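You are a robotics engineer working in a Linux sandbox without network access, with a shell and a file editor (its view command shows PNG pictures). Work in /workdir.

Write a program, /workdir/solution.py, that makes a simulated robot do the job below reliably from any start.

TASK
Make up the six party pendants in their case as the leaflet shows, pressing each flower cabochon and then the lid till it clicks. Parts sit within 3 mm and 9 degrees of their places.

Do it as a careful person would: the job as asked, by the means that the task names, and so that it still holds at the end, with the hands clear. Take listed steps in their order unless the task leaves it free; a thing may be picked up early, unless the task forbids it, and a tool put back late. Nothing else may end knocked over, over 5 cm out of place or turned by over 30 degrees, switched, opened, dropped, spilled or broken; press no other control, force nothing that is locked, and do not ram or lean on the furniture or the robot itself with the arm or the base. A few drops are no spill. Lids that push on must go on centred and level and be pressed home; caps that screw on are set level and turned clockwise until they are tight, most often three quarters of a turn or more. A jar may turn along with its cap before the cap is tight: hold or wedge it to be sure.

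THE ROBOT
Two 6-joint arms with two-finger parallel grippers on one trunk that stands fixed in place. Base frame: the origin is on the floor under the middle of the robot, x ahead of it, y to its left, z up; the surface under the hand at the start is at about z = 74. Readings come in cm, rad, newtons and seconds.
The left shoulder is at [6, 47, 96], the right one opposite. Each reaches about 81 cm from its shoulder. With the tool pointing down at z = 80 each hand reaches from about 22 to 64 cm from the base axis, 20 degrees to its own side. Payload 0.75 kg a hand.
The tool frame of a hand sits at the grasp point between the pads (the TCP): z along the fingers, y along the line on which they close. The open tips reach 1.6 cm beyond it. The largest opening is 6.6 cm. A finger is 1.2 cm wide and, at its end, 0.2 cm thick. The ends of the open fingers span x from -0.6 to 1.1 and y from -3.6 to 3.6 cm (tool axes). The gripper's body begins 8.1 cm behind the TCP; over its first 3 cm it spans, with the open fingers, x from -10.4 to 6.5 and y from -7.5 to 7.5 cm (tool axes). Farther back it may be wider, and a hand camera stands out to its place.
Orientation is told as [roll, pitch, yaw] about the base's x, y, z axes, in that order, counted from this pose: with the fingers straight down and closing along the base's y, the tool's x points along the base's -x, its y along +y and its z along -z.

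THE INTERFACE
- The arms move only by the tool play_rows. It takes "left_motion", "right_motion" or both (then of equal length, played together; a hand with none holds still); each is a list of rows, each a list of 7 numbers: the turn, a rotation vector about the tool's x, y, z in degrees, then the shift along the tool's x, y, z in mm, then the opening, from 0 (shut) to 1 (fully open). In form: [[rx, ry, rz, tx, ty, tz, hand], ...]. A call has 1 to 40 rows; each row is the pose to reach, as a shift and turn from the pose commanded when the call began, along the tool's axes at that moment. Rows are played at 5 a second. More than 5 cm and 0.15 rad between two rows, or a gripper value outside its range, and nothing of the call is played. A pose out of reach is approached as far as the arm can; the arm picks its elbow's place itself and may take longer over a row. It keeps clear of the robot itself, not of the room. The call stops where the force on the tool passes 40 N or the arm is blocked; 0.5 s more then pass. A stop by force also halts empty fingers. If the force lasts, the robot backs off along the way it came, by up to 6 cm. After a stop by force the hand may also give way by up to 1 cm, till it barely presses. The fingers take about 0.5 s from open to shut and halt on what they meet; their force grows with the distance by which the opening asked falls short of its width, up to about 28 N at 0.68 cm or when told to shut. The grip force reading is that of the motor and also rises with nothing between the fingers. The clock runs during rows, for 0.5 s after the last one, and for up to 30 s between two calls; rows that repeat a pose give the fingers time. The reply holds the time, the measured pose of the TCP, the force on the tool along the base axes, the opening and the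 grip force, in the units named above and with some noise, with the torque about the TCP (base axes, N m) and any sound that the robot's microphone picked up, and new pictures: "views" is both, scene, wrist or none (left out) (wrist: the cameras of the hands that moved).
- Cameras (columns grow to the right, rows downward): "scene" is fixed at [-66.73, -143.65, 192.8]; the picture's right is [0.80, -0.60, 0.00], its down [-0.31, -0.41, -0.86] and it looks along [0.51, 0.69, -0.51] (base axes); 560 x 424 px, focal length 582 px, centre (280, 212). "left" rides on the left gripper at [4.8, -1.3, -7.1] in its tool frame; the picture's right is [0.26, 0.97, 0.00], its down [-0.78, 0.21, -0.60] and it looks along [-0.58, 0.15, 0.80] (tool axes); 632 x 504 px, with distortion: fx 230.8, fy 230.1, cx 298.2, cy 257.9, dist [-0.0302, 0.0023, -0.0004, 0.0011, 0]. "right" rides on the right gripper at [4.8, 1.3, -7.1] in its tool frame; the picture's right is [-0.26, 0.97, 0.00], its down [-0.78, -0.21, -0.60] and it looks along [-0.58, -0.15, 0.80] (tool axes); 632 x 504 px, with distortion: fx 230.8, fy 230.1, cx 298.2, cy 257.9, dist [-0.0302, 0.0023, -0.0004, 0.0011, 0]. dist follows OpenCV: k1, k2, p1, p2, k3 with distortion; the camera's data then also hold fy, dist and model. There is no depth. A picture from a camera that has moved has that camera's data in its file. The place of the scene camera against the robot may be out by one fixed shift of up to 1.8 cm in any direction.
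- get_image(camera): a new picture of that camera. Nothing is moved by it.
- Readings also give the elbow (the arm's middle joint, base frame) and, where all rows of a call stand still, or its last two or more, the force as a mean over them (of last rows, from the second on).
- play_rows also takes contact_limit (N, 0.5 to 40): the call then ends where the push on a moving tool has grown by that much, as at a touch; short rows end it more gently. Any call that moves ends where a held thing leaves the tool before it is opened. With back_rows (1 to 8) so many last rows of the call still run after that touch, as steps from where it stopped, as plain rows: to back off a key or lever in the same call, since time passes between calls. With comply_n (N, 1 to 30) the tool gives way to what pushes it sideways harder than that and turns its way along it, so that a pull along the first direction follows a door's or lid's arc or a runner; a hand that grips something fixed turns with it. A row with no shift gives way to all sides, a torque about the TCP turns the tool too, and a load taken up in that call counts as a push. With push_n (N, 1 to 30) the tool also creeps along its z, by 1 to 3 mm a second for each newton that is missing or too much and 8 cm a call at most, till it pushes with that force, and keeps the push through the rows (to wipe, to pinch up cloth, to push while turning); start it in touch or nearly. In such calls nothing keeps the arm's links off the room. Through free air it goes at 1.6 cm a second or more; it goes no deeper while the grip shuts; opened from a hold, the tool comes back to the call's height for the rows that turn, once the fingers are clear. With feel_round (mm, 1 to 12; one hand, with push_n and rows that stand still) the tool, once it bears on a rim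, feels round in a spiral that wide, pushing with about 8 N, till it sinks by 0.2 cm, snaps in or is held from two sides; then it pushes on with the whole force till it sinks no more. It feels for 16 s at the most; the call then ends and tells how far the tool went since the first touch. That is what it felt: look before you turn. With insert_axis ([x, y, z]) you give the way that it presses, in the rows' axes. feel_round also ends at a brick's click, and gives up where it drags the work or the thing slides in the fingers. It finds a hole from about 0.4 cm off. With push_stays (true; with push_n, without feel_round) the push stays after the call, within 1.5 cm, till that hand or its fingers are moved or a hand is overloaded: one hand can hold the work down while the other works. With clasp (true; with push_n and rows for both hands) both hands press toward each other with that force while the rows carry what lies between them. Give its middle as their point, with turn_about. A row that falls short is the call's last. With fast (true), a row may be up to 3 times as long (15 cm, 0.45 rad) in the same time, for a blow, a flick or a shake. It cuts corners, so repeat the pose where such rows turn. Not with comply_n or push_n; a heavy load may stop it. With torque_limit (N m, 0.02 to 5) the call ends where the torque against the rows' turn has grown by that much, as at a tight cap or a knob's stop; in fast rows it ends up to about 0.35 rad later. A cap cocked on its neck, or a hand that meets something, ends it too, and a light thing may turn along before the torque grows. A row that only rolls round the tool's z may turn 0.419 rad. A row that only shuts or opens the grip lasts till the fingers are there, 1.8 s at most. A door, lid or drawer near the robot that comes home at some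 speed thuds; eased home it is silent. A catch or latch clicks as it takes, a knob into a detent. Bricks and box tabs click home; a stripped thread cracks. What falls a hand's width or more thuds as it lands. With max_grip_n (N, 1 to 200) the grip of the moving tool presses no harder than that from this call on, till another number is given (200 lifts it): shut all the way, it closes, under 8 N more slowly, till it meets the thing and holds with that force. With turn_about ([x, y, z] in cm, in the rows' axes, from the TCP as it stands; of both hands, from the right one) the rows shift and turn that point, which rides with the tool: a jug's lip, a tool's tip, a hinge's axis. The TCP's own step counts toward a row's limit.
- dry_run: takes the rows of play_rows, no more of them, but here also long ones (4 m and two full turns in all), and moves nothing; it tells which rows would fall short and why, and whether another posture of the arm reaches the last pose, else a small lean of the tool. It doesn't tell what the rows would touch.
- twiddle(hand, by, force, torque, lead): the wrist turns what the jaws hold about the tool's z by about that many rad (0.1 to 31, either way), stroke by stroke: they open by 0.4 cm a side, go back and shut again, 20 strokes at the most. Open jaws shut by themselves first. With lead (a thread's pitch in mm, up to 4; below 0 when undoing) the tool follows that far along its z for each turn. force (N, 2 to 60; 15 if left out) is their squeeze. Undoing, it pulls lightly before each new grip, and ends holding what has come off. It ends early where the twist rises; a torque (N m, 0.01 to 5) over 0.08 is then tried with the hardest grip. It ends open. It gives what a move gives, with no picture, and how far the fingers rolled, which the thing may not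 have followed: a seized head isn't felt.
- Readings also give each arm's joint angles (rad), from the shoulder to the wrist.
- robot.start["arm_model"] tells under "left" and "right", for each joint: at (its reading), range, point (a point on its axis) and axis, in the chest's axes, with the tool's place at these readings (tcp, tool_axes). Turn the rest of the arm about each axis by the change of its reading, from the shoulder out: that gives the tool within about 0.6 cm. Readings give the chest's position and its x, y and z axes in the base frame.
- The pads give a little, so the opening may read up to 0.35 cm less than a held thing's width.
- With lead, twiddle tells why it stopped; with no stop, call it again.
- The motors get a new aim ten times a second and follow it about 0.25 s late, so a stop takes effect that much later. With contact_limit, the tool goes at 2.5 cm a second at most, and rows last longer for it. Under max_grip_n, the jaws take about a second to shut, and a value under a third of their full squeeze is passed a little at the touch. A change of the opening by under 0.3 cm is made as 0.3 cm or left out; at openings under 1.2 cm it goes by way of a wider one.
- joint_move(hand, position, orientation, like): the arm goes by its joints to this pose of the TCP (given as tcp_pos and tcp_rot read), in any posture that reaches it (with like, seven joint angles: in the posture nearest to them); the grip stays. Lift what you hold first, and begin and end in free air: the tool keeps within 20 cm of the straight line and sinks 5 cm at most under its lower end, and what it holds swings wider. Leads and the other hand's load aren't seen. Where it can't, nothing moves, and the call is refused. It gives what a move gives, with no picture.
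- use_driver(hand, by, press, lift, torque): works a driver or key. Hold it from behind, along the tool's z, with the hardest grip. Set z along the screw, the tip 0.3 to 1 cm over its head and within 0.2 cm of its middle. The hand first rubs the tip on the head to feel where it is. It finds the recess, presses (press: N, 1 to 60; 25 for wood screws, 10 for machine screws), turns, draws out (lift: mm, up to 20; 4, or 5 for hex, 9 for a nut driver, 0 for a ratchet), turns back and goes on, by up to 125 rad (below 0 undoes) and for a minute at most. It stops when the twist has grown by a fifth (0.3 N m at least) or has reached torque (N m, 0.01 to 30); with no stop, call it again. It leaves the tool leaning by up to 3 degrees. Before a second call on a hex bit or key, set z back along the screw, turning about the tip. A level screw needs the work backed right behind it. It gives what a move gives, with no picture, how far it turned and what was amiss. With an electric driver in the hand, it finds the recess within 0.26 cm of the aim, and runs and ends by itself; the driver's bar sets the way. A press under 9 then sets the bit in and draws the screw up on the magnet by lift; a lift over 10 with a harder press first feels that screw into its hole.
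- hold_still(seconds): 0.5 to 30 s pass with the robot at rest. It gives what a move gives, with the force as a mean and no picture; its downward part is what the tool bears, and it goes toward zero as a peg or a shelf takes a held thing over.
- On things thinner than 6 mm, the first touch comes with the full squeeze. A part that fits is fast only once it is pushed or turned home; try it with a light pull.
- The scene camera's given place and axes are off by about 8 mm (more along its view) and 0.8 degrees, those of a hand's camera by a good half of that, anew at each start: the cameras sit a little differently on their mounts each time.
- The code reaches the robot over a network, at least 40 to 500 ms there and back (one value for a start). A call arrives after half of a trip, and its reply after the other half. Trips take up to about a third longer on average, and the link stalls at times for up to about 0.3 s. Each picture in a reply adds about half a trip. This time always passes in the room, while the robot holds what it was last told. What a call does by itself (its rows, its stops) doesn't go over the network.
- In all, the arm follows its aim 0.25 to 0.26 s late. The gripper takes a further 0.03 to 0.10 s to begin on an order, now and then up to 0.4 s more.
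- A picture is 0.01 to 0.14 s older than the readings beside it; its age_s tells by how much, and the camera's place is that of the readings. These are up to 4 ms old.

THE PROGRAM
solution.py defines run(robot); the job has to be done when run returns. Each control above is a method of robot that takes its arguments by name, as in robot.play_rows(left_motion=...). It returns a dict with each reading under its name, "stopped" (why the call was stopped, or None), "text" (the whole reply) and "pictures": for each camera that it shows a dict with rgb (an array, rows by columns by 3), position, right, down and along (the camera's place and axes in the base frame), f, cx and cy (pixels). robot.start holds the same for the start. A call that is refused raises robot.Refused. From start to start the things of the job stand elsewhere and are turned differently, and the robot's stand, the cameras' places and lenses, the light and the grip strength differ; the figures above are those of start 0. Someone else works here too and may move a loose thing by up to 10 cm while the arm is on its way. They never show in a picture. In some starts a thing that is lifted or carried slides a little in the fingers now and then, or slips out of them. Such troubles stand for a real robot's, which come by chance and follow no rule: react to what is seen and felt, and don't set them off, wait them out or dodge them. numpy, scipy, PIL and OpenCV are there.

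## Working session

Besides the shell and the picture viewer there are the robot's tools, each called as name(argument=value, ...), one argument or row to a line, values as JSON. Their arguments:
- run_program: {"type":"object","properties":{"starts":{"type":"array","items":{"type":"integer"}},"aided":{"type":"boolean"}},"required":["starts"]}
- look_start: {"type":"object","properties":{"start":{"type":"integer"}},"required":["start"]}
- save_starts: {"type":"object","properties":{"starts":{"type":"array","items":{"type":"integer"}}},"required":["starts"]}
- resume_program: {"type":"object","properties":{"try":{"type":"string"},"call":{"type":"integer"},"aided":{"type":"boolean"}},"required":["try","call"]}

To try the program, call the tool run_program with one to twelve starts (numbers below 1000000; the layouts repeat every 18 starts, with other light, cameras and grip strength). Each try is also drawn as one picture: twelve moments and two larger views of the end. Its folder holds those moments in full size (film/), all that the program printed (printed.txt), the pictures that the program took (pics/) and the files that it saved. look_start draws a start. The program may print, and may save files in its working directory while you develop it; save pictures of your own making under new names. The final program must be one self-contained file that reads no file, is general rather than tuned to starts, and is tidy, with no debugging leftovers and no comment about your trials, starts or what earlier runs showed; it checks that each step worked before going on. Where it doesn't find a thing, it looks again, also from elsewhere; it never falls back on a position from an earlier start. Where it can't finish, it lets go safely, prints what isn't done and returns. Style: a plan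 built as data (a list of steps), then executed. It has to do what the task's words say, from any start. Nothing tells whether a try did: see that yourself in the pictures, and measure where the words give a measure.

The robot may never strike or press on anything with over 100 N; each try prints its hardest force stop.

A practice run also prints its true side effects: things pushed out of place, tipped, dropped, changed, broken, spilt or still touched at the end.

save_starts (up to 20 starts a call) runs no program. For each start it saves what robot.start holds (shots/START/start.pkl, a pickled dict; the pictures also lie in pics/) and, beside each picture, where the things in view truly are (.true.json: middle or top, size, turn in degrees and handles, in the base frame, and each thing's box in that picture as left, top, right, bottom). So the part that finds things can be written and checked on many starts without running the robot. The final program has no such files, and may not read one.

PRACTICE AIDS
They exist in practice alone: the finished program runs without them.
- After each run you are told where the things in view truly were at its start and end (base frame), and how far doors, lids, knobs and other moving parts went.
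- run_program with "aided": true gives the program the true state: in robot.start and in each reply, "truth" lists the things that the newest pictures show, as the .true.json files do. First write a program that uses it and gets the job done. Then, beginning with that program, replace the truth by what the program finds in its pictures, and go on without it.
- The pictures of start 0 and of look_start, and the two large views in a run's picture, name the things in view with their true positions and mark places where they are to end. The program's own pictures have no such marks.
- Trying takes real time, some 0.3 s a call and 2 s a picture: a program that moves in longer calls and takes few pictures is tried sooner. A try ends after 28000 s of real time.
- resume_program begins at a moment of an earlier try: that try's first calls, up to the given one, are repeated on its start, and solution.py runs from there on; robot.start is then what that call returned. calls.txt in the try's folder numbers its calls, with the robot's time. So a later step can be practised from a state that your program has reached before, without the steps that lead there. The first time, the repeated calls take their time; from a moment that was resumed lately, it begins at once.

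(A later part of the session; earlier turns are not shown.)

```bash
cd /workdir && cat src/e_parts.py
```

```text
# ---------------------------------------------------------------- settings, cabochons and the lid

GRIP_ANGLES, GRIP_PITCHES = np.radians(np.arange(0, 360, 15)), np.arange(-16, 17) / 10
PAD = np.array([(x, 0, -up) for up in np.arange(0, .8, .05) for x in np.linspace(-.417 - .36 * up, .417 + .2 * up, 13)])
DISC = at_height(np.vstack([r * directions(np.arange(n) * 2 * np.pi / n) for r, n in ((.4, 4), (.75, 8), (1.1, 12))]), 0)


class Part:
    """A loose part: an upright prism.  Its frame sits under the middle of its outline."""
    margin = wall = dome = grip_height = 0.
    small, slack = True, 1.

    def __init__(self, name, outline, symmetry):
        self.name, self.outline = name, outline
        self.pose = self.seat = self.last_place = None
        self.turns = flat(0, 0, np.arange(symmetry) * 2 * np.pi / symmetry)
        self.points, self.normals = trace(outline, self.margin, 60)
        self.body = np.vstack([*(at_height(self.points[::2], z) for z in (0, self.wall)), (0, 0, self.wall + self.dome)])
        self.turned_over = pose(turn(0, np.pi), (0, 0, self.wall))
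        self.pattern = .6 * DISC[:, :2]

    def lose(self):
        if self.pose is not None:
            self.last_place = self.pose[:2, 3]
        self.pose = self.seat = None

    @property
    def face_down(self):
        return tilt_of(self.pose) > 2

    def lies_at(self, point, within=1.):
        return self.pose is not None and np.linalg.norm(self.pose[:2, 3] - point) < within

    @cached_property
    def dislike(self):
        """What is added to the cost of each arm's grasps, as they have been tried without success."""
        return np.zeros((2, *self.grasps[0].shape[:2]))

    @cached_property
    def pads(self):
        """For each pitch, the hand's pose that brings the pads to the wall, closing along x."""
        R = turn(2, -np.pi / 2) @ DOWN @ turn(1, GRIP_PITCHES)
        pads = PAD @ np.swapaxes(R, 1, 2)
        heights = self.grip_height - pads[..., 2].min(1)
        touching = pads[..., 2] + heights[:, None] < self.wall
        return pose(R, np.c_[0 * heights, -np.average(pads[..., 1], 1, touching), heights])

    @cached_property
    def grasps(self):
        """The hand's poses in the part's frame by closing angle and pitch, and each angle's width and flaw."""
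        middles, widths, flaws = [], [], []
        points, normals = trace(self.outline, self.margin, 360)
        for angle in GRIP_ANGLES:
            R = turn(2, angle)[:2, :2]
            across, along = (points @ R).T
            facing, slope = (normals @ R).T
            lines = np.arange(-.9, .91, .05)
            under = abs(along - lines[:, None]) < .1
            slopes = np.array([np.average(slope + 0 * under, 1, under & (facing * side > 0)) for side in (1, -1)])
            askew = abs(slopes).max(0)
            k = np.argmin(askew + .02 * abs(lines))
            touched = across[abs(along - lines[k]) < .4]
            middle, width = np.array([touched.min() + touched.max(), 2 * lines[k]]) / 2, np.ptp(touched)
            near = [np.ptp(points @ directions(angle + step)) for step in (-.2, 0, .2)]
            unsteady = max(near[1] - (near[0] + near[2]) / 2 - .002, 0)
            body = abs(self.body[:, :2] @ R - middle)
            over_loop = (body[2 * len(self.points[::2]):] * (1, -1) > (width / 2 + .05, -1.1)).all(1).any()
            middles.append((*(R @ middle), .19 * over_loop))
            widths.append(width)
            flaws.append(np.inf if askew[k] > .33 else 3 * askew[k] + 8 * unsteady + over_loop)
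        return pose(turn(2, GRIP_ANGLES), middles)[:, None] @ self.pads, np.array(widths), np.array(flaws)

    def silhouette(self, eyes):
        """The foot's and the shoulder's edges, and for each eye the way round in which they bound the part."""
        wall = np.sign(eyes[..., :2] @ self.normals.T - (self.points * self.normals).sum(1))
        top, bottom = np.sign(eyes[..., 2:] - self.wall), np.sign(-eyes[..., 2:])
        edges = flat_edge(np.tile(self.points, (2, 1)), np.tile(self.normals, (2, 1)),
                          np.repeat([0, self.wall], len(self.points)))
        return *edges, np.concatenate([wall - bottom, top - wall], -1) / 2

    def edges(self, eye):
        """The edges to be seen from an eye; from the side or from behind, the silhouette."""
        if eye[2] > .3 * np.linalg.norm(eye):
            return self.front_edges(eye)
        points, tangents, ways = self.silhouette(eye)
        return [(self.mix, points[ways != 0], (tangents * ways[:, None])[ways != 0])]

    def walls(self, eye):
        """How far the wall at each point of the outline is turned toward the eye."""
        return ((eye[:2] - self.points) * self.normals).sum(1) / np.linalg.norm(eye)

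    def face_score(self, T, views):
        """Above 0 where the part faces the way that a pose says: its front is patterned, its back plain."""
        score = 0
        for view in views:
            up = unit(apply(inv(T), view.pose[None, :3, 3]))[0, 2]
            uv = view.project(apply(T, at_height(self.pattern, self.wall * (up > 0))))
            score += up * np.mean((sample(view.detail, uv) - .22) * view.shows(uv))
        return score

    def paint(self, view, image):
        """Mark the pixels that the part takes up in a view."""
        cv2.fillConvexPoly(image, cv2.convexHull(view.project(apply(self.pose, self.body)).astype(np.int32)), 1)


class Setting(Part):
    margin, wall, grip_height = .25, .83, .33
    drop, rest, tolerance, seated = .72, -.08, np.array([.06, .06, .18, .05, .05, .03]), (.2, .2, .2, .1, .1, .15)
    mix, tint = (GOLD, BRIGHT), Tint(-1.3, .45, 0)
    RING, HOLE = directions(np.linspace(-1.5, 1.5, 11)), directions(np.linspace(-1.2, 1.2, 5))

    def __init__(self, shape):
        super().__init__(shape.name + ' setting', shape.outline, 1)
        self.shape = shape
        self.loop = flat_edge(shape.loop + .367 * self.RING, self.RING, .43)
        self.body = np.vstack([self.body, self.loop[0]])
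        self.pattern = np.vstack([self.points - inset * self.normals for inset in (.28, .4)])

    def silhouette(self, eyes):
        points, tangents, ways = super().silhouette(eyes)
        ways = ways * ((points[:, 0] < 0) | (abs(points[:, 1]) > .35))
        shown = np.repeat(self.shows_loop(eyes)[..., None], len(self.RING), -1)
        return np.vstack([points, self.loop[0]]), np.vstack([tangents, self.loop[1]]), np.concatenate([ways, shown], -1)

    @staticmethod
    def shows_loop(eyes):
        return eyes[..., 0] > -.5 * eyes[..., 2]

    def front_edges(self, eye):
        """The rim's outer edge, its inner edge where the wall below it shows, and the loop."""
        points, normals, metal = self.points, self.normals, self.mix
        outer = (points[:, 0] < 0) | (abs(points[:, 1]) > .35)
        inner = self.walls(eye) < -.2
        found = [(metal, *flat_edge(points[outer], normals[outer], self.wall)),
                 ((BRIGHT, PALE), *flat_edge((points - .19 * normals)[inner], -normals[inner], self.wall))]
        if self.shows_loop(eye):
            found += [(metal, *self.loop), (metal, *flat_edge(self.shape.loop + .16 * self.HOLE, -self.HOLE, .43))]
        return found


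class Cabochon(Part):
    margin, wall, dome, grip_height = -.014, .86, .25, .38
    drop, rest, tolerance, seated = .74, .13, np.array([.08, .08, .18, .06, .06, .04]), (.2, .2, .55, .2, .2, .15)

    def __init__(self, shape):
        super().__init__(shape.colour + ' cabochon', shape.outline, shape.symmetry)
        self.shape = shape
        self.mix = tuple(1.2 * unit(shape.rgb - shape.rgb.mean()))
        self.tint = Tint(np.arctan2(*chroma(shape.rgb)[::-1]), .25, 0)

    def front_edges(self, eye):
        """The shoulder, and the foot where the wall shows."""
        walls = self.walls(eye)
        shoulder, foot = (walls < .03) | (walls > .2), walls > .15
        return [((self.mix, BRIGHT), *flat_edge(self.points[shoulder], self.normals[shoulder], self.wall)),
                ((self.mix, DARK), *flat_edge((self.points - .02 * self.normals)[foot], self.normals[foot], 0))]


class Lid(Part):
    wall, grip_height, small = 2.26, .9, False
    slack = (1, 2, 2, 1, .5, .3)
    drop, rest, tolerance, seated = .94, .06, np.array([.06, .06, .18, .008, .03, .004]), (.2, .2, .3, .02, .06, .02)

    def __init__(self):
        super().__init__('lid', rectangle(CASE_HALF, .2), 2)
        points, normals = trace(rectangle(np.array([2.66, 17.205]), .01), 0, 480)
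        denser_at_ends = (np.arange(480) % 3 == 0) | (abs(normals[:, 1]) > .5)
        self.line = points[denser_at_ends], normals[denser_at_ends]

    @cached_property
    def grasps(self):
        offsets, angles = grid(np.arange(-7., 8), (0, np.pi)).T
        return flat(0, offsets, angles)[:, None] @ self.pads, np.full(len(offsets), 2 * CASE_HALF[0]), .02 * abs(offsets)

    def paint(self, view, image):
        line = view.project(apply(self.pose, at_height(self.line[0], self.wall)))
        cv2.polylines(image, [line.astype(np.int32)], True, 1, 3)

    def edges(self, eye):
        """Both edges of the gold line on its top, which looks broader from afar."""
        points, normals = self.line
        sight = at_height(points, self.wall) - eye
        blur = .0052 * np.linalg.norm(sight, axis=1) * np.hypot(1, (sight[:, :2] * normals).sum(1) / sight[:, 2])
        half = (.107 ** 4 + blur[:, None] ** 4) ** .25
        return [(GOLD, *flat_edge(points + side * half * normals, side * normals, self.wall)) for side in (1, -1)]


def measure(part, guess, views, spread, widths=(), slack=1e-5, axes=None):
    """Fit a part's pose, which may be off by a spread along and about some axes (or its own).

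    Each view may be turned by the slack.  With widths, the part is searched for first.
    Returns the pose and the share of the part's edge points that were met in each view.
    """
    axes = guess @ pose(p=(0, 0, part.wall)) if axes is None else axes
    rest = inv(axes) @ guess

    def placer(k, seen):
        return lambda x: pose(rotation(x[..., 6 + 2 * k:8 + 2 * k] @ np.eye(2, 3))) @ seen @ nudge(x) @ rest
    targets = [(view, part.edges, placer(k, inv(view.pose) @ axes)) for k, view in enumerate(views)]
    covariance = np.diag(np.r_[spread, [slack] * 2 * len(views)]) ** 2
    starts = [0., explore(targets, covariance, widths, 200)] if widths else [0.]
    fits = [fit(targets, covariance, (3, 2, 2), start, noise=.5) for start in starts]
    x, _, seen, met = max(fits, key=lambda result: result[3].sum())
    return axes @ nudge(x) @ rest, met / np.maximum(seen, 20)


def sight_axes(part, view):
    """Axes on a part whose z runs along the line of sight."""
    point = apply(part.pose, np.array([(0, 0, part.wall)]))[0]
    z = unit(point - view.pose[:3, 3])
    x = unit(np.cross(view.pose[:3, 1], z))
    return pose(np.transpose([x, np.cross(z, x), z]), point)


# ---------------------------------------------------------------- finding and telling the small parts

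LEVEL, TILTED = (.15, .15, .02, .002, .002, .06), (.12, .12, .15, .1, .1, .08)


def unexplained(view, known):
    """How vivid and how pale each pixel is, leaving out what the known parts account for."""
    hue, vivid, pale = view.colours
    coloured, metal = np.zeros((2, *hue.shape), np.uint8)
    for part in known:
        part.paint(view, coloured if isinstance(part, Cabochon) else metal)
    coloured, metal = (cv2.dilate(image, np.ones((5, 5))) > 0 for image in (coloured, metal))
    golden = np.cos(hue - Setting.tint.hue) > .75
    return vivid * ~(coloured | metal & golden), pale * ~(coloured | metal)


def find_spots(views, ground, known):
    """The places where the views show small unknown things that stand out, the clearest first."""
    chart = Chart(.3, 4)
    points, margin = chart.points, beyond(chart.points, BOARD_HALF)
    bare = np.all([ground(points[:, :2] + step) == 0 for step in grid((-2.2, 2.2), (-2.2, 2.2))], 0) | (abs(margin + 1.5) < 1)
    total, weights = np.zeros((2, len(points)))
    for view in views:
        uv, sight = view.project(points), unit(points - view.pose[:3, 3])
        foot = points + sight * (TABLE - .3) / sight[:, 2:]
        useful = view.shows(uv) & (foot[:, 0] > TABLE_EDGE) & ((margin < -.7) | (beyond(foot, BOARD_HALF) > .3) & (margin > .2))
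        weight = useful * sight[:, 2] ** 6 * (1.15 + sight[:, 2])
        vivid, pale = unexplained(view, known)
        total, weights = total + weight * (sample(vivid, uv) + bare * sample(pale, uv)), weights + weight
    share, known = (cv2.GaussianBlur((part / (weights + .003)).reshape(chart.shape), (0, 0), .6 * chart.scale)
                    for part in (total, weights))
    score = share / np.maximum(known, .6) * (points[:, 0] < LEAFLET_FRONT - 1).reshape(chart.shape)
    cells = np.argwhere((score == cv2.dilate(score, np.ones((15, 15)))) & (score > .22))
    return chart.place(cells[np.argsort(-score[tuple(cells.T)])])


def outline_score(part, poses, views, width):
    """For many poses: how well the part's silhouette bounds its colour or its glare in the views, from 0 to 1."""
    total, count = np.zeros((2, len(poses)))
    for view in views:
        seen = inv(view.pose) @ poses
        points, tangents, ways = part.silhouette(inv(seen)[:, :3, 3])
        uv, normal = view.across(seen, points, tangents)
        images = np.dstack([view.layer(part.tint._replace(glare=glare), .5 * width) for glare in (0, .9)])
        rise = sample(images, uv + width * normal) - sample(images, uv - width * normal)
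        ways = ways * view.shows(uv)
        total, count = total + (rise * ways[..., None]).max(-1).sum(1), count + np.maximum(abs(ways).sum(1), 45)
    return total / count


def resting_poses(part, point, ground, random, count=800):
    """Many ways in which a part may rest near a point: level, on its side, leaning on a step, sunk into the case."""
    ring = directions(ANGLES[::15])
    around = ground(point + 2.5 * ring)
    anyhow = random.uniform(0, 2 * np.pi, count)
    kinds = [(np.zeros(count), anyhow, 0, 0), (np.full(count, np.pi / 2), anyhow, 0, 0)]
    if np.ptp(around) > .3:
        downhill = np.arctan2(*(-around @ ring)[::-1]) + .35 * random.normal(size=count)
        kinds += [(random.uniform(*tilts, count), downhill, 1.3, 0) for tilts in ((.15, .5), (.5, .95))]
    if ground(point) > CASE_RIM:
        kinds += [(random.uniform(0, .4, count), anyhow, 0, .35)]
    for tilt, way, ahead, sunk in kinds:
        places = point + .3 * random.normal(size=(count, 2))
        R = turn(2, way) @ turn(1, tilt) @ turn(2, random.uniform(0, 2 * np.pi, count))
        heights = ground(places + ahead * directions(way)) - (R[:, 2] @ part.body.T).min(1) - sunk
        yield pose(R, np.c_[places - R[:, :2, 2] * part.wall / 2, heights])


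def unsupported(part, T, ground):
    """How far a pose is from resting on the ground; a leaning part has to touch both levels of a step."""
    points = apply(T, np.vstack([part.body, DISC]))
    levels = ground(points)
    gaps = points[:, 2] - levels
    if not .27 < abs(T[2, 2]) < (.995 if T[2, 2] > 0 else .98):
        return abs(gaps.min())
    upper = levels > levels.min() + .3
    return max(abs(gaps[upper].min()), abs(gaps[~upper].min())) if upper.any() else .7


def climb(part, poses, views, spread, random):
    """Get from many poses to the one whose silhouette suits the views best."""
    for k, (width, kept) in enumerate(((5, 20), (4, 10), (3, 6), (2, 3), (2, 1))):
        best = poses[np.argsort(-outline_score(part, poses, views, width))[:kept]]
        steps = random.normal(size=(250, 6)) * spread * .7 ** k
        steps[:70, 5] += 2 * np.pi * random.integers(part.shape.symmetry, size=70) / part.shape.symmetry
        poses = np.vstack([best, best[random.integers(kept, size=len(steps))] @ nudge(steps)])
    return best[0]


def recognise(parts, point, ground, views, known):
    """The ways in which the parts fit what lies near a point: (score, part, pose), the best first."""
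    places = point + grid(*[np.arange(-2, 2.1, .2)] * 2)
    discs = at_height(places, ground(places) + .6)[:, None] + DISC
    bare = (beyond(discs, BOARD_HALF) < -.5) & (ground(discs) == 0)
    vivid = sum(weight * sample(image, view.project(discs))
                for view in views for weight, image in zip((1, bare), unexplained(view, known))).mean(1)
    if vivid.max() < .2 * len(views):
        return []
    middle, found, random = vivid > .9 * vivid.max(), [], np.random.default_rng(0)
    for part in parts:
        if max(sample(view.layer(part.tint), view.project(discs[middle])).mean() for view in views) > .1:
            for poses in resting_poses(part, places[middle].mean(0), ground, random):
                spread = LEVEL if tilt_of(poses[0]) == 0 else TILTED
                T = climb(part, poses, views, np.array(spread) * (1, 1, 1, 1.3, 1.3, 2), random)
                if outline_score(part, T[None], views, 2)[0] > .4:
                    T, met = measure(part, T, views, spread, (2, 1.5, 1), slack=.003)
                    if part.face_score(T, views) < 0:
                        T, met = measure(part, T @ part.turned_over, views, TILTED, (2, 1.5, 1), slack=.003)
                    doubt = .5 * max(unsupported(part, T, ground) - .2, 0) + .08 * (spread is TILTED)
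                    found.append((outline_score(part, T[None], views, 2)[0] + met.mean() - doubt, part, T))
        for view in views:
            view.layers.clear()
    return sorted(found, key=lambda way: -way[0])
```

```bash
cd /workdir && cat src/f_plan.py src/g_scene.py
```

```text
# ---------------------------------------------------------------- choosing grasps and ways

class Ground:
    """The height of the table and of what stands on it, also with the things grown by two margins."""
    CHART = Chart(0, 5)

    def __init__(self, case, parts):
        points = self.CHART.points
        heights = np.select([beyond(apply(inv(case), points), CASE_HALF) < 0, beyond(points, BOARD_HALF) < 0],
                            [INSERT_TOP, 0], TABLE).reshape(self.CHART.shape).astype(np.float32)
        for part in parts:
            body = apply(part.pose, part.body)
            hull = cv2.convexHull(self.cells(body)[:, ::-1].astype(np.int32))
            cover = cv2.fillConvexPoly(np.full_like(heights, TABLE), hull, body[:, 2].max())
            heights = np.maximum(heights, cover)
        self.maps = [cv2.dilate(heights, cv2.getStructuringElement(cv2.MORPH_ELLIPSE, (size, size))) for size in (1, 3, 7)]

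    def cells(self, points):
        cells = np.round((points[..., :2] - Chart.CORNER) * self.CHART.scale).astype(int)
        return np.clip(cells, 0, np.subtract(self.CHART.shape, 1))

    def __call__(self, points, margin=0):
        cells = self.cells(points)
        return self.maps[margin][cells[..., 0], cells[..., 1]]

    def free_spots(self):
        """Places on the board with room for a small part."""
        spots = grid(np.arange(-13.3, 11, 1.25), np.arange(-30., 31, 3))
        rings = [self(spots[:, None] + radius * directions(ANGLES[::20])) for radius in (.5, 1.6, 2.3)]
        return spots[(rings[0] == 0).all(1) & (rings[1] == 0).all(1) & (rings[2] <= 0).all(1)]


FINGER_POINTS = np.array([(x, y, -up) for up in (0, .4, .9, 1.5, 2.2, 3, 4.6)
                          for x in np.linspace(-.417 - .36 * up, .545 + .205 * up, 3) for y in (.1 * up, .222 + .42 * up)])
FINGER_GAP, REGRASP, RESIDUAL_TILT = 1., 1., 1.
CLEARANCE, HIGHEST_GRIP, LEANING = .12, .27, .12


def clearance(poses, openings, ground, margin):
    """How far the fingers and the gripper's body stay above the ground."""
    fingers = FINGER_POINTS + np.broadcast_to(openings, poses.shape[:-2])[..., None, None] * (0, .5, 0)
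    body = np.broadcast_to(HAND_CORNERS[-12:], (*poses.shape[:-2], 12, 3))
    points = apply(poses, np.concatenate([fingers, fingers * (1, -1, 1), body], -2))
    return (points[..., 2] - ground(points, margin)).min(-1)


def effort(arm, poses, openings, ground):
    """How awkward hand poses are; infinite where they are out of reach or the hand would hit something."""
    lean, room = np.arccos(np.clip(-poses[..., 2, 2], -1, 1)), arm.room(poses)
    slant = np.arccos(np.clip(poses[..., 2, :3] @ unit(arm.mount[:3, 3]), -1, 1))
    cost = (.7 * lean + 2 * np.maximum(lean - .5, 0) + np.maximum(slant - .7, 0)
            + 2.5 * np.maximum(.3 - room, 0) + 8 * np.maximum(.1 - room, 0) + np.where((room > 0) & (lean < .92), 0, np.inf))
    fine = np.isfinite(cost)
    openings = np.broadcast_to(openings, cost.shape)
    tight, loose = (clearance(poses[fine], openings[fine], ground, margin) for margin in (1, 2))
    cost[fine] += np.where(tight < 0, np.inf, 10 * np.maximum(CLEARANCE - tight, 0) + .4 * (loose < CLEARANCE - .01))
    return cost


Move = namedtuple('Move', 'arm grasp width stop turn')


def pick_efforts(part, lying, openings, arms, ground):
    """The hand's pose at each grasp, a little higher where the fingers need it, and each arm's effort for it."""
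    grasps, _, flaws = part.grasps
    lifts = np.clip(CLEARANCE - clearance(lying @ grasps, openings, ground, 1), 0, HIGHEST_GRIP)
    holds = flat(0, 0, z=lifts) @ lying @ grasps
    efforts = np.array([effort(arm, holds, openings, ground) for arm in arms])
    return holds, efforts + flaws[:, None] * (1 + abs(GRIP_PITCHES)) + 5 * lifts + part.dislike


def detours(part, picks, puts, arms, ground):
    """The best moves that end on the board: (cost, arm and grasp, the hand's pose at the end).

    A part is laid flat there; one that lies face down is rather stood on its edge.
    """
    _, widths, flaws = part.grasps
    spots, count = ground.free_spots(), len(GRIP_ANGLES)
    stops = flat(*spots.T[..., None], GRIP_ANGLES)[:, :, None] @ part.pads
    visits = np.float32([[effort(arm, spot, widths.max() + FINGER_GAP, ground) for spot in stops] for arm in arms])
    # The axes are the arm, the spot, the part's yaw there, the closing angle and the pitch.
    visits = visits[:, :, np.add.outer(range(count), range(count)) % count]
    onward = puts
    for _ in range(2):
        lying = (visits + np.float32(onward + flaws[:, None])[:, None, None]).min((0, 3, 4))
        ways = visits + lying[..., None, None] + REGRASP
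        onward = np.minimum(puts, ways.min((1, 2)))
    tilts = abs(np.subtract.outer(GRIP_PITCHES, GRIP_PITCHES))
    choices = [(ways, np.where(tilts < RESIDUAL_TILT, 2.5 * tilts, np.inf) + 30 * part.face_down)]
    if part.face_down:
        from_above = visits[..., GRIP_PITCHES == 0].min(0)
        from_above[beyond(spots, BOARD_HALF) > -5] = np.inf
        choices.append((visits + from_above, np.where(tilts > 1.35, 20 * abs(tilts - 1.65), np.inf)))
    for ways, tilt_costs in choices:
        total = picks[..., None] + ways.min((1, 2))[:, :, None] + tilt_costs
        a, i, p, laid = np.unravel_index(total.argmin(), total.shape)
        spot, yaw = np.unravel_index(ways[a, :, :, i, laid].argmin(), lying.shape)
        yield total.min(), (a, i, p), stops[spot, (i + yaw) % count, laid]


def plan_move(part, goal, arms, ground):
    """The next grasp on the part's way to its goal, and where to put it down if it cannot get there in one."""
    grasps, widths, flaws = part.grasps
    openings = np.minimum(widths + FINGER_GAP, FULL_OPENING)[:, None]
    lying = part.pose @ part.turned_over if part.face_down else part.pose
    holds, picks = pick_efforts(part, lying, openings, arms, ground)
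    endings = np.array([effort(arm, (goal @ part.turns)[:, None, None] @ grasps, openings, ground) for arm in arms])
    puts = endings.min(1) + 3 * flaws[:, None]
    direct = picks + puts + (np.inf if part.small and tilt_of(part.pose) > LEANING else 0)
    moves = [(direct.min(), np.unravel_index(direct.argmin(), direct.shape), None)]
    if part.small and direct.min() > REGRASP + .3:
        moves += detours(part, picks, puts, arms, ground)
    cost, (a, i, p), stop = min(moves, key=lambda move: move[0])
    if not np.isfinite(cost):
        part.lose()
        raise Trouble(f'no grasp leads the {part.name} to its place')
    part.dislike[a, i] += .5
    return Move(arms[a], inv(part.pose) @ holds[i, p], widths[i], stop, part.turns[endings[a, :, i, p].argmin()])

# ---------------------------------------------------------------- looking about

CALIBRATION = [(-4, 10, 7, 0, .3), (-2, 12, 9, -1.6, 0), (3, 16, 7, 1.2, 0), (0, 24, 9, -2.4, -.2)]
SURVEYS = [[(9, 8), (-9, 8), (-9, 29), (9, 29)],
           [(0, 2), (14, 17), (13, 37), (0, 38), (-13, 38), (-14, 17)]]
SLANTS = [(-5, 0), (2.5, 4.5), (2.5, -4.5)]
LID_SLANTS = [(-3.5, 3.5), (2.5, -3.5)]
LID_RESTS = [(0, 0), (1, 0), (2.2, 0), (-1, 0), (1.2, .25), (1.2, -.25), (1, .5), (1, -.5)]
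LID_SEARCH = (.5, .6, .4, .025, .08, .02)
FAR, NEAR, RECOGNISED = 27., 14.5, 1.


def missing(parts):
    return [part for part in parts if part.pose is None]


def located(parts):
    return [part for part in parts if part.pose is not None]


class Scene:
    """The two arms, and what their cameras have shown of the work."""

    def __init__(self, robot):
        self.estimate = Estimate()
        self.arms = [Arm(robot, side, self.estimate) for side in SIDES]
        self.settings = {shape: Setting(shape) for shape in SHAPES}
        self.cabochons = {shape: Cabochon(shape) for shape in SHAPES}
        self.lid = Lid()
        self.pieces = [*self.settings.values(), *self.cabochons.values()]
        self.parts = [*self.pieces, self.lid]
        self.working = set()

    def ground(self, *without):
        return Ground(self.estimate.case, [part for part in located(self.parts) if part not in without])

    def empty_recesses(self):
        return [shape for shape in SHAPES if self.settings[shape].seat is None]

    def contents(self):
        """The uppermost part in each filled recess."""
        stacks = [[part for part in (self.settings[shape], self.cabochons[shape]) if part.seat is not None] for shape in SHAPES]
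        return [stack[-1] for stack in stacks if stack]

    def rest_pose(self, arm):
        return inv(self.estimate.board) @ downward(32, 42 * arm.sign, 22, -.2 * arm.sign)

    def use(self, *arms):
        """Clear the work area for some arms."""
        for arm in self.arms:
            if arm in self.working and arm not in arms:
                arm.travel(self.rest_pose(arm), grip=FULL_OPENING)
        self.working = set(arms)

    def look(self, arm):
        """Take a picture and bring the estimate up to date with it."""
        view = arm.view()
        clear = view.clear.copy()
        if arm.load is not None and arm.load.small:
            view.hide(apply(inv(arm.mount) @ arm.held, arm.load.body), 6)
        view.case_met = arm.register(view, case_edges(self.empty_recesses()), content_edges(self.contents()))
        view.clear = clear
        for part in self.parts:
            if part.seat is not None:
                part.pose = self.estimate.case @ part.seat
        return view

    def watch(self, point, away, offsets=((0, 0),)):
        """Views of a point, by the arm that suits best."""
        aims = {arm: arm.aim(point, away, offsets) for arm in self.arms}
        arm = min(aims, key=lambda arm: aims[arm][0] - .02 * point[1] * arm.sign - .2 * (arm in self.working))
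        self.use(arm)
        views = []
        for T in aims[arm][1]:
            arm.travel(T, grip=FULL_OPENING)
            views.append(self.look(arm))
        return views

    def watch_lid(self, place):
        ends = apply(place, np.array([(0, 13, 1), (0, -13, 1)]))
        return [view for end in ends for view in self.watch(end, NEAR + 4, LID_SLANTS)]

    def calibrate(self):
        """Learn each camera's place on its hand, where the board and the case are, and each arm's errors."""
        for arm in self.arms:
            arm.anchor(self.rest_pose(arm))
            for opening in (2.5, 3.5, 1.5):
                wide = arm.picture(), arm.opening
                arm.set_grip(opening)
                found = arm.find_mount([wide, (arm.picture(), arm.opening)])
                arm.set_grip(FULL_OPENING)
                if found:
                    break
        for arm in self.arms:
            self.use(arm)
            arm.travel(inv(self.estimate.board) @ downward(42, 14 * arm.sign, 24, 0, .3))
            if arm is self.arms[0]:
                self.estimate.state[BOARD_STATE] += spot([arm.view()], board_edges, 0, 1., np.arange(-.6, .61, .05))
                self.spot_case(arm)
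            views = [self.look(arm)]
            for x, y, z, yaw, pitch in CALIBRATION:
                T = downward(x, y * arm.sign, z, yaw * arm.sign, pitch)
                if arm.room(T) > 0:
                    arm.travel(T)
                    views.append(self.look(arm))
            if sum(view.case_met is False for view in views) > 1:
                self.find_case(arm)

    def spot_case(self, arm):
        self.estimate.state[CASE_STATE] = spot([arm.view()], case_edges(self.empty_recesses()), 1.2, .4,
                                               np.arange(-1.5, 1.51, .05), BOARD_HALF)

    def find_case(self, arm):
        """Look for the case from high above, after it was not seen where expected."""
        for y in (0, 8, 16):
            arm.travel(arm.aim(np.array([0, y * arm.sign, 0]), FAR)[1][0])
            if self.look(arm).case_met:
                return
            self.spot_case(arm)
            self.estimate.loosen(CASE_STATE, (.5, .5, .03))
            if self.look(arm).case_met:
                return
        raise Trouble('the case is not to be seen')

    def find_lid(self, views):
        """Spot the lid by its gold line and measure it from both ends; it may also lie on the case, level or not."""
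        lid = self.lid
        for top in (lid.wall, lid.wall + 1.5):
            place = planar(spot(views, lid.edges, top, .25, np.arange(-1.5, 1.51, .03)))
            close = self.watch_lid(place)
            guesses = [place @ pose(turn(1, roll), (0, 0, lid.wall + height)) @ flat(0, 0, z=-lid.wall)
                       for height, roll in LID_RESTS]
            T, met = max((measure(lid, guess, close, LID_SEARCH, (8, 5, 3, 2)) for guess in guesses),
                         key=lambda found: found[1].mean())
            if met.mean() > .75:
                lid.pose = T
                return

    def identify(self, point, trusted):
        """Look closely at what lies at a point, and take it for the loose part that fits best."""
        loose = [part for part in self.pieces if part.seat is None]
        seated = [part for part in self.pieces if part.seat is not None]
        ground = self.ground(*loose)
        views = self.watch(np.r_[point, ground(point)], NEAR, SLANTS)
        for score, part, T in recognise(loose, point, ground, views, located(trusted)):
            taken = any(type(other) is type(part) and other.lies_at(T[:2, 3]) for other in seated)
            if score > RECOGNISED + .3 * (part.pose is not None) and not taken:
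                for other in loose:
                    if other.lies_at(T[:2, 3]):
                        other.lose()
                part.pose = T
                return

    def survey(self, tour, trusted):
        """Look down on some places; returns where small things lie that are no trusted parts."""
        views = [view for point in tour for view in self.watch(np.r_[point, 0], FAR)]
        if self.lid.pose is None:
            self.find_lid(views)
        return list(find_spots(views, self.ground(*self.pieces), located(trusted))[:20])

    def search(self, tour, wanted, trusted):
        """Look closely at one thing after another that a survey shows, until the wanted parts are found."""
        here, spots = tour[-1], self.survey(tour, trusted)
        while spots and any(part.small for part in missing(wanted)):
            spots.sort(key=lambda point: np.linalg.norm(point - here) + 9 * (point[1] * here[1] < 0))
            here = spots.pop(0)
            self.identify(here, trusted)

    def find(self, *wanted):
        """Look for the wanted parts that are missing: near where they last were, then all over, then once more."""
        for part in missing(wanted):
            if part.last_place is not None:
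                self.search([part.last_place], [part],
                            [other for other in self.parts if not other.lies_at(part.last_place)])
        finished = [stack[shape] for shape in SHAPES for stack in (self.settings, self.cabochons)
                    if self.cabochons[shape].seat is not None]
        for trusted in (self.parts, finished + [self.lid], []):
            for survey in SURVEYS:
                if missing(wanted):
                    self.search([np.array([x, y * sign]) for sign in (1, -1) for x, y in survey[::-sign]], wanted, trusted)
        if missing(wanted):
            raise DeadEnd('not found: ' + ', '.join(part.name for part in missing(wanted)))
```

```bash
cd /workdir && cat src/h_job.py; cat dev/harness.py; cat dev/r7.py dev/ld.py dev/ed.py
```

```text
# ---------------------------------------------------------------- doing the job

HOVER, ATTEMPTS, SEEN = 3.5, 14, .45
PICK_TOLERANCE = np.array([.2, .15, .12, .05, .05, .05])
LAY_TOLERANCE = np.array([.5, .5, .1, .08, .08, .1])
PRESS_TOLERANCE = np.array([.2, .2, .3, .1, .1, .1])
PRESS_FORCES = (3, 8, 12, 16, 20, 24, 28, 32)
SAME_DEPTH, STILL = np.array([.15, .15, .02, .01, .01, .08]), np.array([.015, .015, .015, .005, .005, .005])
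SHIFT, SWIVEL = np.array([.15, .02, .15, .005, .01, .03]), np.array([.3, .05, .3, .03, .12, .1])
LID_PLAY, LENGTHWISE = np.array([.15, .45, .15, .03, .04, .03]), np.array([.03, .6, .05, .01, .01, .003])


class Job:
    """The hands' work: each action checks its own result and raises Trouble where it failed."""

    def __init__(self, robot):
        self.scene = Scene(robot)
        self.arms = self.scene.arms
        self.earlier_clicks = 0

    def clicks(self):
        return sum(arm.clicks for arm in self.arms)

    def home(self, part):
        """Where a part belongs, in the case's frame."""
        if isinstance(part, Cabochon):
            return raised(self.scene.settings[part.shape].seat, SETTING_FLOOR)
        return part.shape.recess if part.small else flat(0, 0, z=CASE_RIM)

    def track(self, part, arm):
        """Measure a part anew from the hand that comes for it, or has just gripped it."""
        view, gripped = self.scene.look(arm), arm.load is part
        if part.small and (gripped or tilt_of(part.pose) > .05):
            T, met = measure(part, part.pose, [view], SAME_DEPTH, (5, 3, 2), axes=sight_axes(part, view))
        else:
            T, met = measure(part, part.pose, [view], np.multiply(LEVEL, part.slack), (5, 3, 2))
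        if met[0] > SEEN + np.clip(distance(part.pose, T) - .15, 0, .25):
            part.pose = T
        elif not gripped:
            raise Trouble(f'the {part.name} is not where it was')

    def check_hold(self, arm, *helpers, roughly=False):
        """See whether the load has slid in the fingers, and how far."""
        views = [self.scene.look(arm) for arm in (arm, *helpers)]
        part, hand = arm.load, arm.hand()
        part.pose = T = hand @ arm.held
        if part.small:
            met = measure(part, T, views, STILL, axes=hand)[1].mean() + .1
            searches, axes = [(.85, SHIFT), (.55, SWIVEL)], hand
        else:
            met, searches, axes = 0, [(1, LID_PLAY), (.93, LENGTHWISE), (.8, 2 * LID_PLAY), (.8, LENGTHWISE)], None
        for enough, spread in searches:
            if met < enough:
                slid, shares = measure(part, T, views, spread, (5, 3, 2), axes=axes)
                if shares.mean() > met:
                    T, met = slid, shares.mean()
        if met > SEEN:
            # A part's size seems to change with its background, so little trust is put in how near it looks.
            axes = sight_axes(part, views[0])
            slide = difference(axes, T @ inv(part.pose) @ axes)
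            if part.small:
                away = np.clip(slide[2], -.15, .5) * (np.hypot(*slide[:2]) > .08)
                T = pose(p=(away - slide[2]) * axes[:3, 2]) @ T
            arm.held = inv(hand) @ T
        elif not roughly:
            raise Trouble(f'the {part.name} is not seen in the hand')
        return views[0]

    def pick(self, part, move):
        arm, grasp = move.arm, move.grasp

        def short_of(distance):
            return part.pose @ grasp @ pose(p=(0, 0, -distance))
        self.scene.use(arm)
        arm.travel(short_of(HOVER), grip=min(move.width + FINGER_GAP, FULL_OPENING))
        self.track(part, arm)
        above = part.wall - part.grip_height + .6
        arm.glide(short_of(above + .3))
        self.track(part, arm)
        arm.settle(short_of(above), PICK_TOLERANCE * (1.5, 1, 2.5, 1, 1, 1))
        arm.glide(short_of(.25))
        arm.settle(short_of(0), PICK_TOLERANCE)
        arm.load, arm.held, arm.source = part, inv(arm.hand()) @ part.pose, arm.hand()
        arm.set_grip(0)
        if abs(arm.opening + .1 - move.width) > .5:
            raise Trouble(f'the fingers did not close on the {part.name} as they should')
        part.pose = pose(p=-arm.hand()[:3, 1] * difference(arm.hand(), short_of(0))[1]) @ part.pose
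        self.track(part, arm)
        arm.held = inv(arm.hand()) @ part.pose
        lifted = raised(arm.hand(), 1.3 if part.small else 2.5)
        arm.follow(arm.line(arm.hand(), lifted) + arm.line(lifted, lifted @ pose(p=(0, 0, -2.5))))

    def release(self, arm):
        part = arm.load
        part.pose, arm.load = arm.hand() @ arm.held, None
        arm.set_grip(min(arm.opening + FINGER_GAP, FULL_OPENING))
        arm.glide(raised(arm.hand(), HOVER))

    def lay(self, arm, stop):
        """Put the load down on the board, for a new grasp."""
        part = arm.load
        arm.travel(raised(stop, 2.))
        self.check_hold(arm, roughly=True)
        lowest = min(apply(stop @ arm.held, part.body)[:, 2].min(), apply(stop, FINGER_POINTS)[:, 2].min() - .1)
        stop = raised(stop, .12 - lowest)
        arm.glide(raised(stop, .4))
        with suppress(Trouble):
            arm.settle(stop, LAY_TOLERANCE, tries=8)
        self.release(arm)
        if tilt_of(part.pose) > .25:
            part.lose()
        else:
            part.pose = flat(*part.pose[:2, 3], yaw_of(part.pose))

    def insert(self, arm, home):
        """Bring the load over its place in the case and let it drop in."""
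        part, scene = arm.load, self.scene
        self.earlier_clicks = self.clicks()

        def goal(above=0.):
            return raised(scene.estimate.case @ home, part.drop + above)
        helpers = [] if part.small else [other for other in self.arms if other is not arm]
        for helper in helpers:
            scene.use(arm, helper)
            end = scene.estimate.case @ flat(0, helper.sign * CASE_HALF[1], z=2.)
            helper.travel(helper.aim(end[:3, 3], NEAR + 2, other_hand=goal() @ inv(arm.held))[1][0])
            scene.look(helper)
        arm.travel(goal(1.5) @ inv(arm.held))
        if not self.check_hold(arm, *helpers).case_met:
            scene.use(arm)
            scene.find_case(arm)
            arm.travel(goal(1.5) @ inv(arm.held))
            self.check_hold(arm)
        arm.glide(goal(.4) @ inv(arm.held))
        self.check_hold(arm, *helpers)
        for attempt in range(4):
            arm.settle(goal(), part.tolerance, arm.held)
            self.check_hold(arm, *helpers)
            if np.linalg.norm(difference(goal(), arm.hand() @ arm.held) / part.tolerance) < 1.4 + .15 * attempt ** 2:
                self.release(arm)
                return self.check_seat(part, home, arm, *helpers)
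        raise Trouble(f'the {part.name} does not come to rest over its place')

    def check_seat(self, part, home, *arms):
        """See whether a part lies in its place."""
        scene = self.scene
        views = [scene.look(arm) for arm in arms]
        if part.small:
            views += scene.watch((scene.estimate.case @ home)[:3, 3], NEAR - 2, SLANTS[1:])
        elif not views:
            views = scene.watch_lid(scene.estimate.case @ home)
        T, met = measure(part, raised(scene.estimate.case @ home, part.rest), views,
                         np.multiply(TILTED, part.slack), (4, 3, 2), slack=.002)
        miss = difference(scene.estimate.case @ home, T)
        if met.mean() < .5 or (abs(miss) > part.seated).any():
            part.pose, part.seat = T, None
            if met.mean() < .7:
                part.lose()
            raise Trouble(f'the {part.name} did not drop into its place')
        part.pose, part.seat = T, home @ flat(*miss[[0, 1, 5]], part.rest)

    def put(self, part):
        """Bring a part to its place, by way of the board if one grasp won't do."""
        scene = self.scene
        if part.seat is not None:
            return
        if part.pose is not None and tilt_of(part.pose) > LEANING:
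            part.lose()  # A leaning part may have slid since it was seen.
        for _ in range(6):
            scene.find(part)
            goal = raised(scene.estimate.case @ self.home(part), part.drop)
            move = plan_move(part, goal, self.arms, scene.ground(part))
            try:
                self.pick(part, move)
            except Trouble:
                part.lose()
                raise
            if move.stop is None:
                return self.insert(move.arm, self.home(part) @ move.turn)
            self.lay(move.arm, move.stop)
            part.dislike[:] = 0
        raise Trouble(f'no grasp leads the {part.name} to its place')

    def press_once(self, part, arm, tips):
        """Bear on a part with the shut fingers, harder and harder until it clicks."""
        self.scene.use(arm)
        arm.travel(raised(part.pose @ tips, 2.), grip=4.)
        self.scene.look(arm)
        touch = part.pose @ tips
        arm.glide(raised(touch, .8), grip=0)
        arm.settle(raised(touch, .45), PRESS_TOLERANCE)
        with suppress(Trouble):
            arm.glide(touch)
            for force in PRESS_FORCES:
                if self.clicks() == self.earlier_clicks:
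                    arm.push(touch, force)
            arm.push(touch, 0)
            arm.glide(raised(arm.hand(), .6))
        arm.back_off()
        return self.clicks() > self.earlier_clicks

    def press(self, part):
        """Press a part home in its middle; if it does not click, look at it and try in another posture."""
        self.put(part)
        scene = self.scene
        lowest = np.clip(-8 * ATTITUDES[:, 2, 0], -1, 1)[:, None] * .417 * ATTITUDES[:, :, 0]
        tips = pose(ATTITUDES, (0, 0, part.wall + part.dome) - lowest)
        costs = np.array([effort(arm, raised(part.pose @ tips, .5), 0, scene.ground()) + .2 * (arm not in scene.working)
                          for arm in self.arms])
        for _ in range(3):
            a, k = np.unravel_index(costs.argmin(), costs.shape)
            if self.press_once(part, self.arms[a], tips[k]):
                part.seat = raised(part.seat, -part.rest)
                return
            costs[a] += .3 + (ATTITUDES[:, :, 2] @ ATTITUDES[k, :, 2] > .985)
            self.check_seat(part, raised(part.seat, -part.rest))
        part.lose()
        raise Trouble(f'the {part.name} did not click')

    def recover(self):
        """Get the hands empty and clear of the work: what is still held goes back to where it came from."""
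        for arm in self.scene.working:
            if arm.load is not None:
                with suppress(Trouble):
                    arm.set_grip(0)
                    if arm.opening > 1 and np.linalg.norm(difference(arm.source, arm.hand())[:3]) > .8:
                        arm.back_off()
                        arm.travel(raised(arm.source, .6))
                        arm.settle(raised(arm.source, .2), LAY_TOLERANCE, tries=5)
                part = arm.load
                part.pose, arm.load = arm.hand() @ arm.held, None
                part.lose()
                arm.set_grip(min(arm.opening + FINGER_GAP, FULL_OPENING))
            arm.back_off()

    def carry_out(self, step):
        for attempt in range(ATTEMPTS):
            try:
                if attempt:
                    self.recover()
                return step.action(*step.things)
            except Trouble as trouble:
                print(f'{step.words}: {trouble}')
        raise DeadEnd('it failed too often')


Step = namedtuple('Step', 'words action things')


def make_plan(job):
    scene = job.scene
    plan = [Step('find the board and the case', scene.calibrate, ()), Step('find the parts', scene.find, scene.parts)]
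    plan += [Step(f'lay the {part.name} in its recess', job.put, [part]) for part in scene.settings.values()]
    for part in [*scene.cabochons.values(), scene.lid]:
        plan += [Step(f'put the {part.name} on', job.put, [part]), Step(f'press the {part.name} home', job.press, [part])]
    return plan + [Step('take the hands away', scene.use, ())]


def run(robot):
    job = Job(robot)
    plan = make_plan(job)
    for done, step in enumerate(plan):
        try:
            job.carry_out(step)
        except DeadEnd as reason:
            with suppress(Trouble):
                job.recover()
                job.scene.use()
            print(f'Not done ({reason}): ' + '; '.join(step.words for step in plan[done:]))
            return
    print('All six pendants are made up and the case is shut.')


# ======== dev logging
import pickle as _pk, builtins as _b, time as _time
np.set_printoptions(precision=2,suppress=True,linewidth=200)
_run=run
def run(robot):
    out=open('out.txt','w');D=dict(views=[],events=[]);n=[0];pics=[0];truth={t['name']:t for t in robot.start.get('truth',[])};last=[robot.start]
    def log(*a): _b.print(f'[{n[0]}]',*a,file=out,flush=True)
    g=globals()
    def pr(*a):
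        log('PRINT',*a)
        if a[0].startswith(('All','Not')): _b.print(a[0][:60])
    g['print']=pr;g['log']=log
    def wrap(obj,name,after=None,before=None):
        f=obj[name] if isinstance(obj,dict) else getattr(obj,name)
        def w(*a,**k):
            if before: before(*a,**k)
            r=f(*a,**k)
            if after: after(r,*a,**k)
            return r
        obj.__setitem__(name,w) if isinstance(obj,dict) else setattr(obj,name,w)
    def called(r,arm,control,**k):
        n[0]+=1;pics[0]+=len(arm.reply.get('pictures') or ());truth.update({t['name']:t for t in arm.reply.get('truth',[])});last[0]=arm.reply
        if arm.reply.get('heard') or arm.reply['stopped']: log('   !!',arm.side,arm.reply.get('heard'),arm.reply['stopped'],arm.reply[arm.side+'_force'],arm.hand()[:3,3],arm.opening)
        if 'out of reach' in arm.reply['text']: log('   !!reach',arm.hand()[:3].round(2).tolist(),arm.q,[l for l in arm.reply['text'].split('\n') if 'out of reach' in l])
    wrap(Arm,'call',called)
    def tr(part):
        k=[t for m,t in truth.items() if m.startswith(part.name.split()[0].replace('lid','clear'))]
        return (k[0]['centre'],k[0]['yaw'],k[0]['tilt']) if k else ''
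    def ps(T): return '(%.2f %.2f %.2f y%.0f t%.0f)'%(*T[:3,3],np.degrees(yaw_of(T)),np.degrees(tilt_of(T)))
    def looked(v,s,arm):
        v.n=n[0];D['views'].append(dict(n=n[0],k=pics[0]-1,side=arm.side,pose=v.pose,hand=arm.hand(),clear=np.packbits(v.clear),case=s.estimate.case,board=s.estimate.board,truth=dict(truth)))
        if v.case_met is False or arm.info[1]: log('   reg',arm.side,v.case_met,arm.info,ps(s.estimate.case))
    wrap(Scene,'look',looked)
    quiet=[0]
    def measured(r,part,guess,views,spread,widths=(),**k):
        if not quiet[0]: log('   m' if spread is not STILL else '   still',part.name[:8],difference(guess,r[0]) if spread is not STILL else '',r[1]);D['events'].append(('measure',part.name,guess,[v.n for v in views],r[0]))
    wrap(g,'measure',measured)
    def recog(r,parts,point,ground,views,known):
        quiet[0]=0;log('  recog',point,[(p.name[:8],round(float(s),2),ps(T) if i==0 else int(np.degrees(tilt_of(T)))) for i,(s,p,T) in enumerate(r[:3])],tr(r[0][1]) if r else '');D['events'].append(('recog',point,[v.n for v in views]))
    wrap(g,'recognise',recog,lambda *a:quiet.__setitem__(0,1))
    wrap(g,'find_spots',lambda r,*a:log('  spots',r.round(0).astype(int).tolist()))
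    wrap(g,'plan_move',lambda r,part,*a:log('  plan',part.name,ps(part.pose),r.arm.side,'%.0f %.1f h%.2f'%(np.degrees(np.arctan2(r.grasp[1,1],r.grasp[0,1])),np.arctan2(r.grasp[2,0],-r.grasp[2,2]),r.grasp[2,3]),'stop '+ps(r.stop) if r.stop is not None else 'direct',tr(part)),
        lambda part,goal,arms,*a:D['events'].append(('plan',part.name,{p.name:(p.pose,p.seat) for p in J[0].scene.parts},arms[0].estimate.state.copy(),[a.mount for a in arms])))
    m=[0]
    _settle=Arm.settle
    def settle(arm,goal,tol,held=np.eye(4),**k):
        m=n[0];ok=False
        try: _settle(arm,goal,tol,held,**k);ok=True
        finally: log('   settle',ok,n[0]-m,difference(goal,arm.hand()@held),*([arm.q,arm.command-arm.q,arm.reply[arm.side+'_force']] if n[0]-m>7 or not ok else []))
    Arm.settle=settle
    wrap(Arm,'push',lambda r,arm,T,f:log('   push',f,arm.hand()[:3,3]-T[:3,3],arm.reply[arm.side+'_force']))
    J=[]
    wrap(Job,'__init__',lambda r,j,*a:J.append(j))
    wrap(Job,'carry_out',lambda r,j,step:log('DONE',step.words,'t=%.0f'%last[0]['t'],*[tr(p) for p in step.things[:1]],'case',truth.get('long pendant case',{}).get('centre'),ps(j.scene.estimate.case)))
    wrap(Job,'pick',lambda r,j,part,move:log('  picked','%.2f %.2f'%(move.arm.opening,move.width),difference(inv(move.grasp),move.arm.held)))
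    wrap(Job,'release',None,lambda j,arm:log('  release',tr(arm.load)))
    wrap(Job,'check_seat',lambda r,j,part,*a:log('  seated',tr(part)))
    h=[0]
    wrap(Job,'check_hold',lambda r,j,arm,*a,**k:abs(h[0]-arm.held).max()>1e-6 and arm.load.small and log('   SLID',difference(np.eye(4),arm.held@inv(h[0]))),lambda j,arm,*a,**k:h.__setitem__(0,arm.held))
    wrap(Arm,'find_mount',lambda r,a,*k:log('mount',r))
    faults=dict(FAULTS)
    def fault(j,arm):
        if arm.load.name in faults and arm.hand()[2,3]>1.6:
            d=faults.pop(arm.load.name);log('  FAULT',d);arm.glide(pose(p=d)@arm.hand())
    wrap(Job,'release',None,fault)
    names=[s.name+' setting' for s in SHAPES]+[s.colour+' cabochon' for s in SHAPES];start=int(__import__('os').getcwd().split('start')[-1]) if FLIPS else 0
    flips={names[(start+k)%12] for k in FLIPS};log('flips',flips);_fs=Part.face_score;fsl=[]
    def fs(part,T,views):
        s=_fs(part,T,views);fsl.append((part,T,s))
        if part.name in flips and tr(part)[2]>150: flips.discard(part.name);log('  FLIPPED',part.name)
        return -s if part.name in flips else s
    Part.face_score=fs
    def faces(r,parts,point,ground,views,known):
        if r: log('   face %.2f'%_fs(r[0][1],r[0][2],views))
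    wrap(g,'recognise',faces)
    try: _run(robot)
    finally: log('END',last[0]['t'],'cpu %.0f'%_time.process_time(),'MB',__import__('resource').getrusage(0).ru_maxrss//1024);_pk.dump(D,open('data.pkl','wb'))
from ld import *
def rec(R,n):
    e=[e for e in R.E if e[0]=='recog' and e[2][-1]==n][0];vs=[R.view(k) for k in e[2]]
    return e[1],vs,Ground(vs[0].case,[])
if __name__=='__main__':
  ims=[];lab=[]
  for a in sys.argv[1:]:
    run,n,name=a.split(':');R=Run(run);pt,vs,g=rec(R,int(n));p=[p for k,p in PARTS.items() if k.startswith(name)][0]
    r=recognise([p],pt,g,vs,[]);T=r[0][2]
    print(a,'%.2f'%r[0][0],'outline %.2f'%outline_score(p,T[None],vs,2)[0],measure(p,T,vs,STILL,slack=.003)[1],'unsup %.2f'%unsupported(p,T,g))
    for v in vs: ims.append(overlay(v,p,T,40,3.5));lab.append(a[4:])
  mont(ims,'/tmp/o.png',6,1,lab)
import sys,pickle,json,glob
sys.path.insert(0,'/workdir/dev')
from lib import *
from mont import mont
np.set_printoptions(precision=2,suppress=True,linewidth=170)
PARTS={p.name:p for p in [k(s) for k in(Setting,Cabochon) for s in SHAPES]+[Lid()]}
class Run:
    def __init__(s,r):
        s.dir=glob.glob(f'/workdir/runs/{r}*')[0];s.D=pickle.load(open(s.dir+'/data.pkl','rb'));s.V={d['n']:d for d in s.D['views']};s.E=s.D['events'];s.c={}
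        s.files=[f[:-4] for f in sorted(glob.glob(s.dir+'/pics/*.png'),key=lambda f:int(f.split('/')[-1].split('_')[0]))[3:]]
        for k,d in enumerate(s.D['views']): d.setdefault('k',k+6)
    def view(s,n):
        if n not in s.c:
            d=s.V[n];f=s.files[d['k']];pic=json.load(open(f+'.json'));pic['rgb']=cv2.imread(f+'.png')[...,::-1]
            v=View(pic);v.pose=d['pose'];v.clear=np.unpackbits(d['clear']).reshape(v.clear.shape);v.hand=d['hand'];v.case=d['case'];v.n=n;s.c[n]=v
        return s.c[n]
def draw(im,v,edges,T,c,k):
    S=inv(v.pose)@T
    for mix,p,t in edges(inv(S)[:3,3]):
        if not len(p): continue
        uv,n=v.across(S,p,t);off,st=find_steps(v.layer(mix),uv,n,2)
        for u,o,s,sh in zip(uv,off,st,v.shows(uv)):
            cv2.circle(im,tuple(np.round((u-c+.5)*k-.5).astype(int)),1,(255,0,0) if not sh else (0,255,0) if abs(o)<.7 and s>3 else (0,0,255),-1)
    return im
def overlay(v,part,T,h=55,k=2.5,dots=True):
    c=v.project(apply(T,np.array([[0,0,.4]])))[0].astype(int)
    im=cv2.copyMakeBorder(np.clip(v.rgb*1.2,0,255).astype(np.uint8),300,300,300,300,0)[c[1]+300-h:c[1]+300+h,c[0]+300-h:c[0]+300+h,::-1]
    im=cv2.resize(im,None,fx=k,fy=k,interpolation=cv2.INTER_CUBIC)
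    return draw(im,v,part.edges,T,c-h,k) if dots else im
def sub(f,a,b):
    f='/workdir/'+f;s=open(f).read();assert s.count(a)==1,(f,a,s.count(a));open(f,'w').write(s.replace(a,b))
def between(f,a,b,new):
    f='/workdir/'+f;s=open(f).read();i=s.index(a);j=s.index(b,i) if b else len(s);open(f,'w').write(s[:i]+new+s[j:])
```

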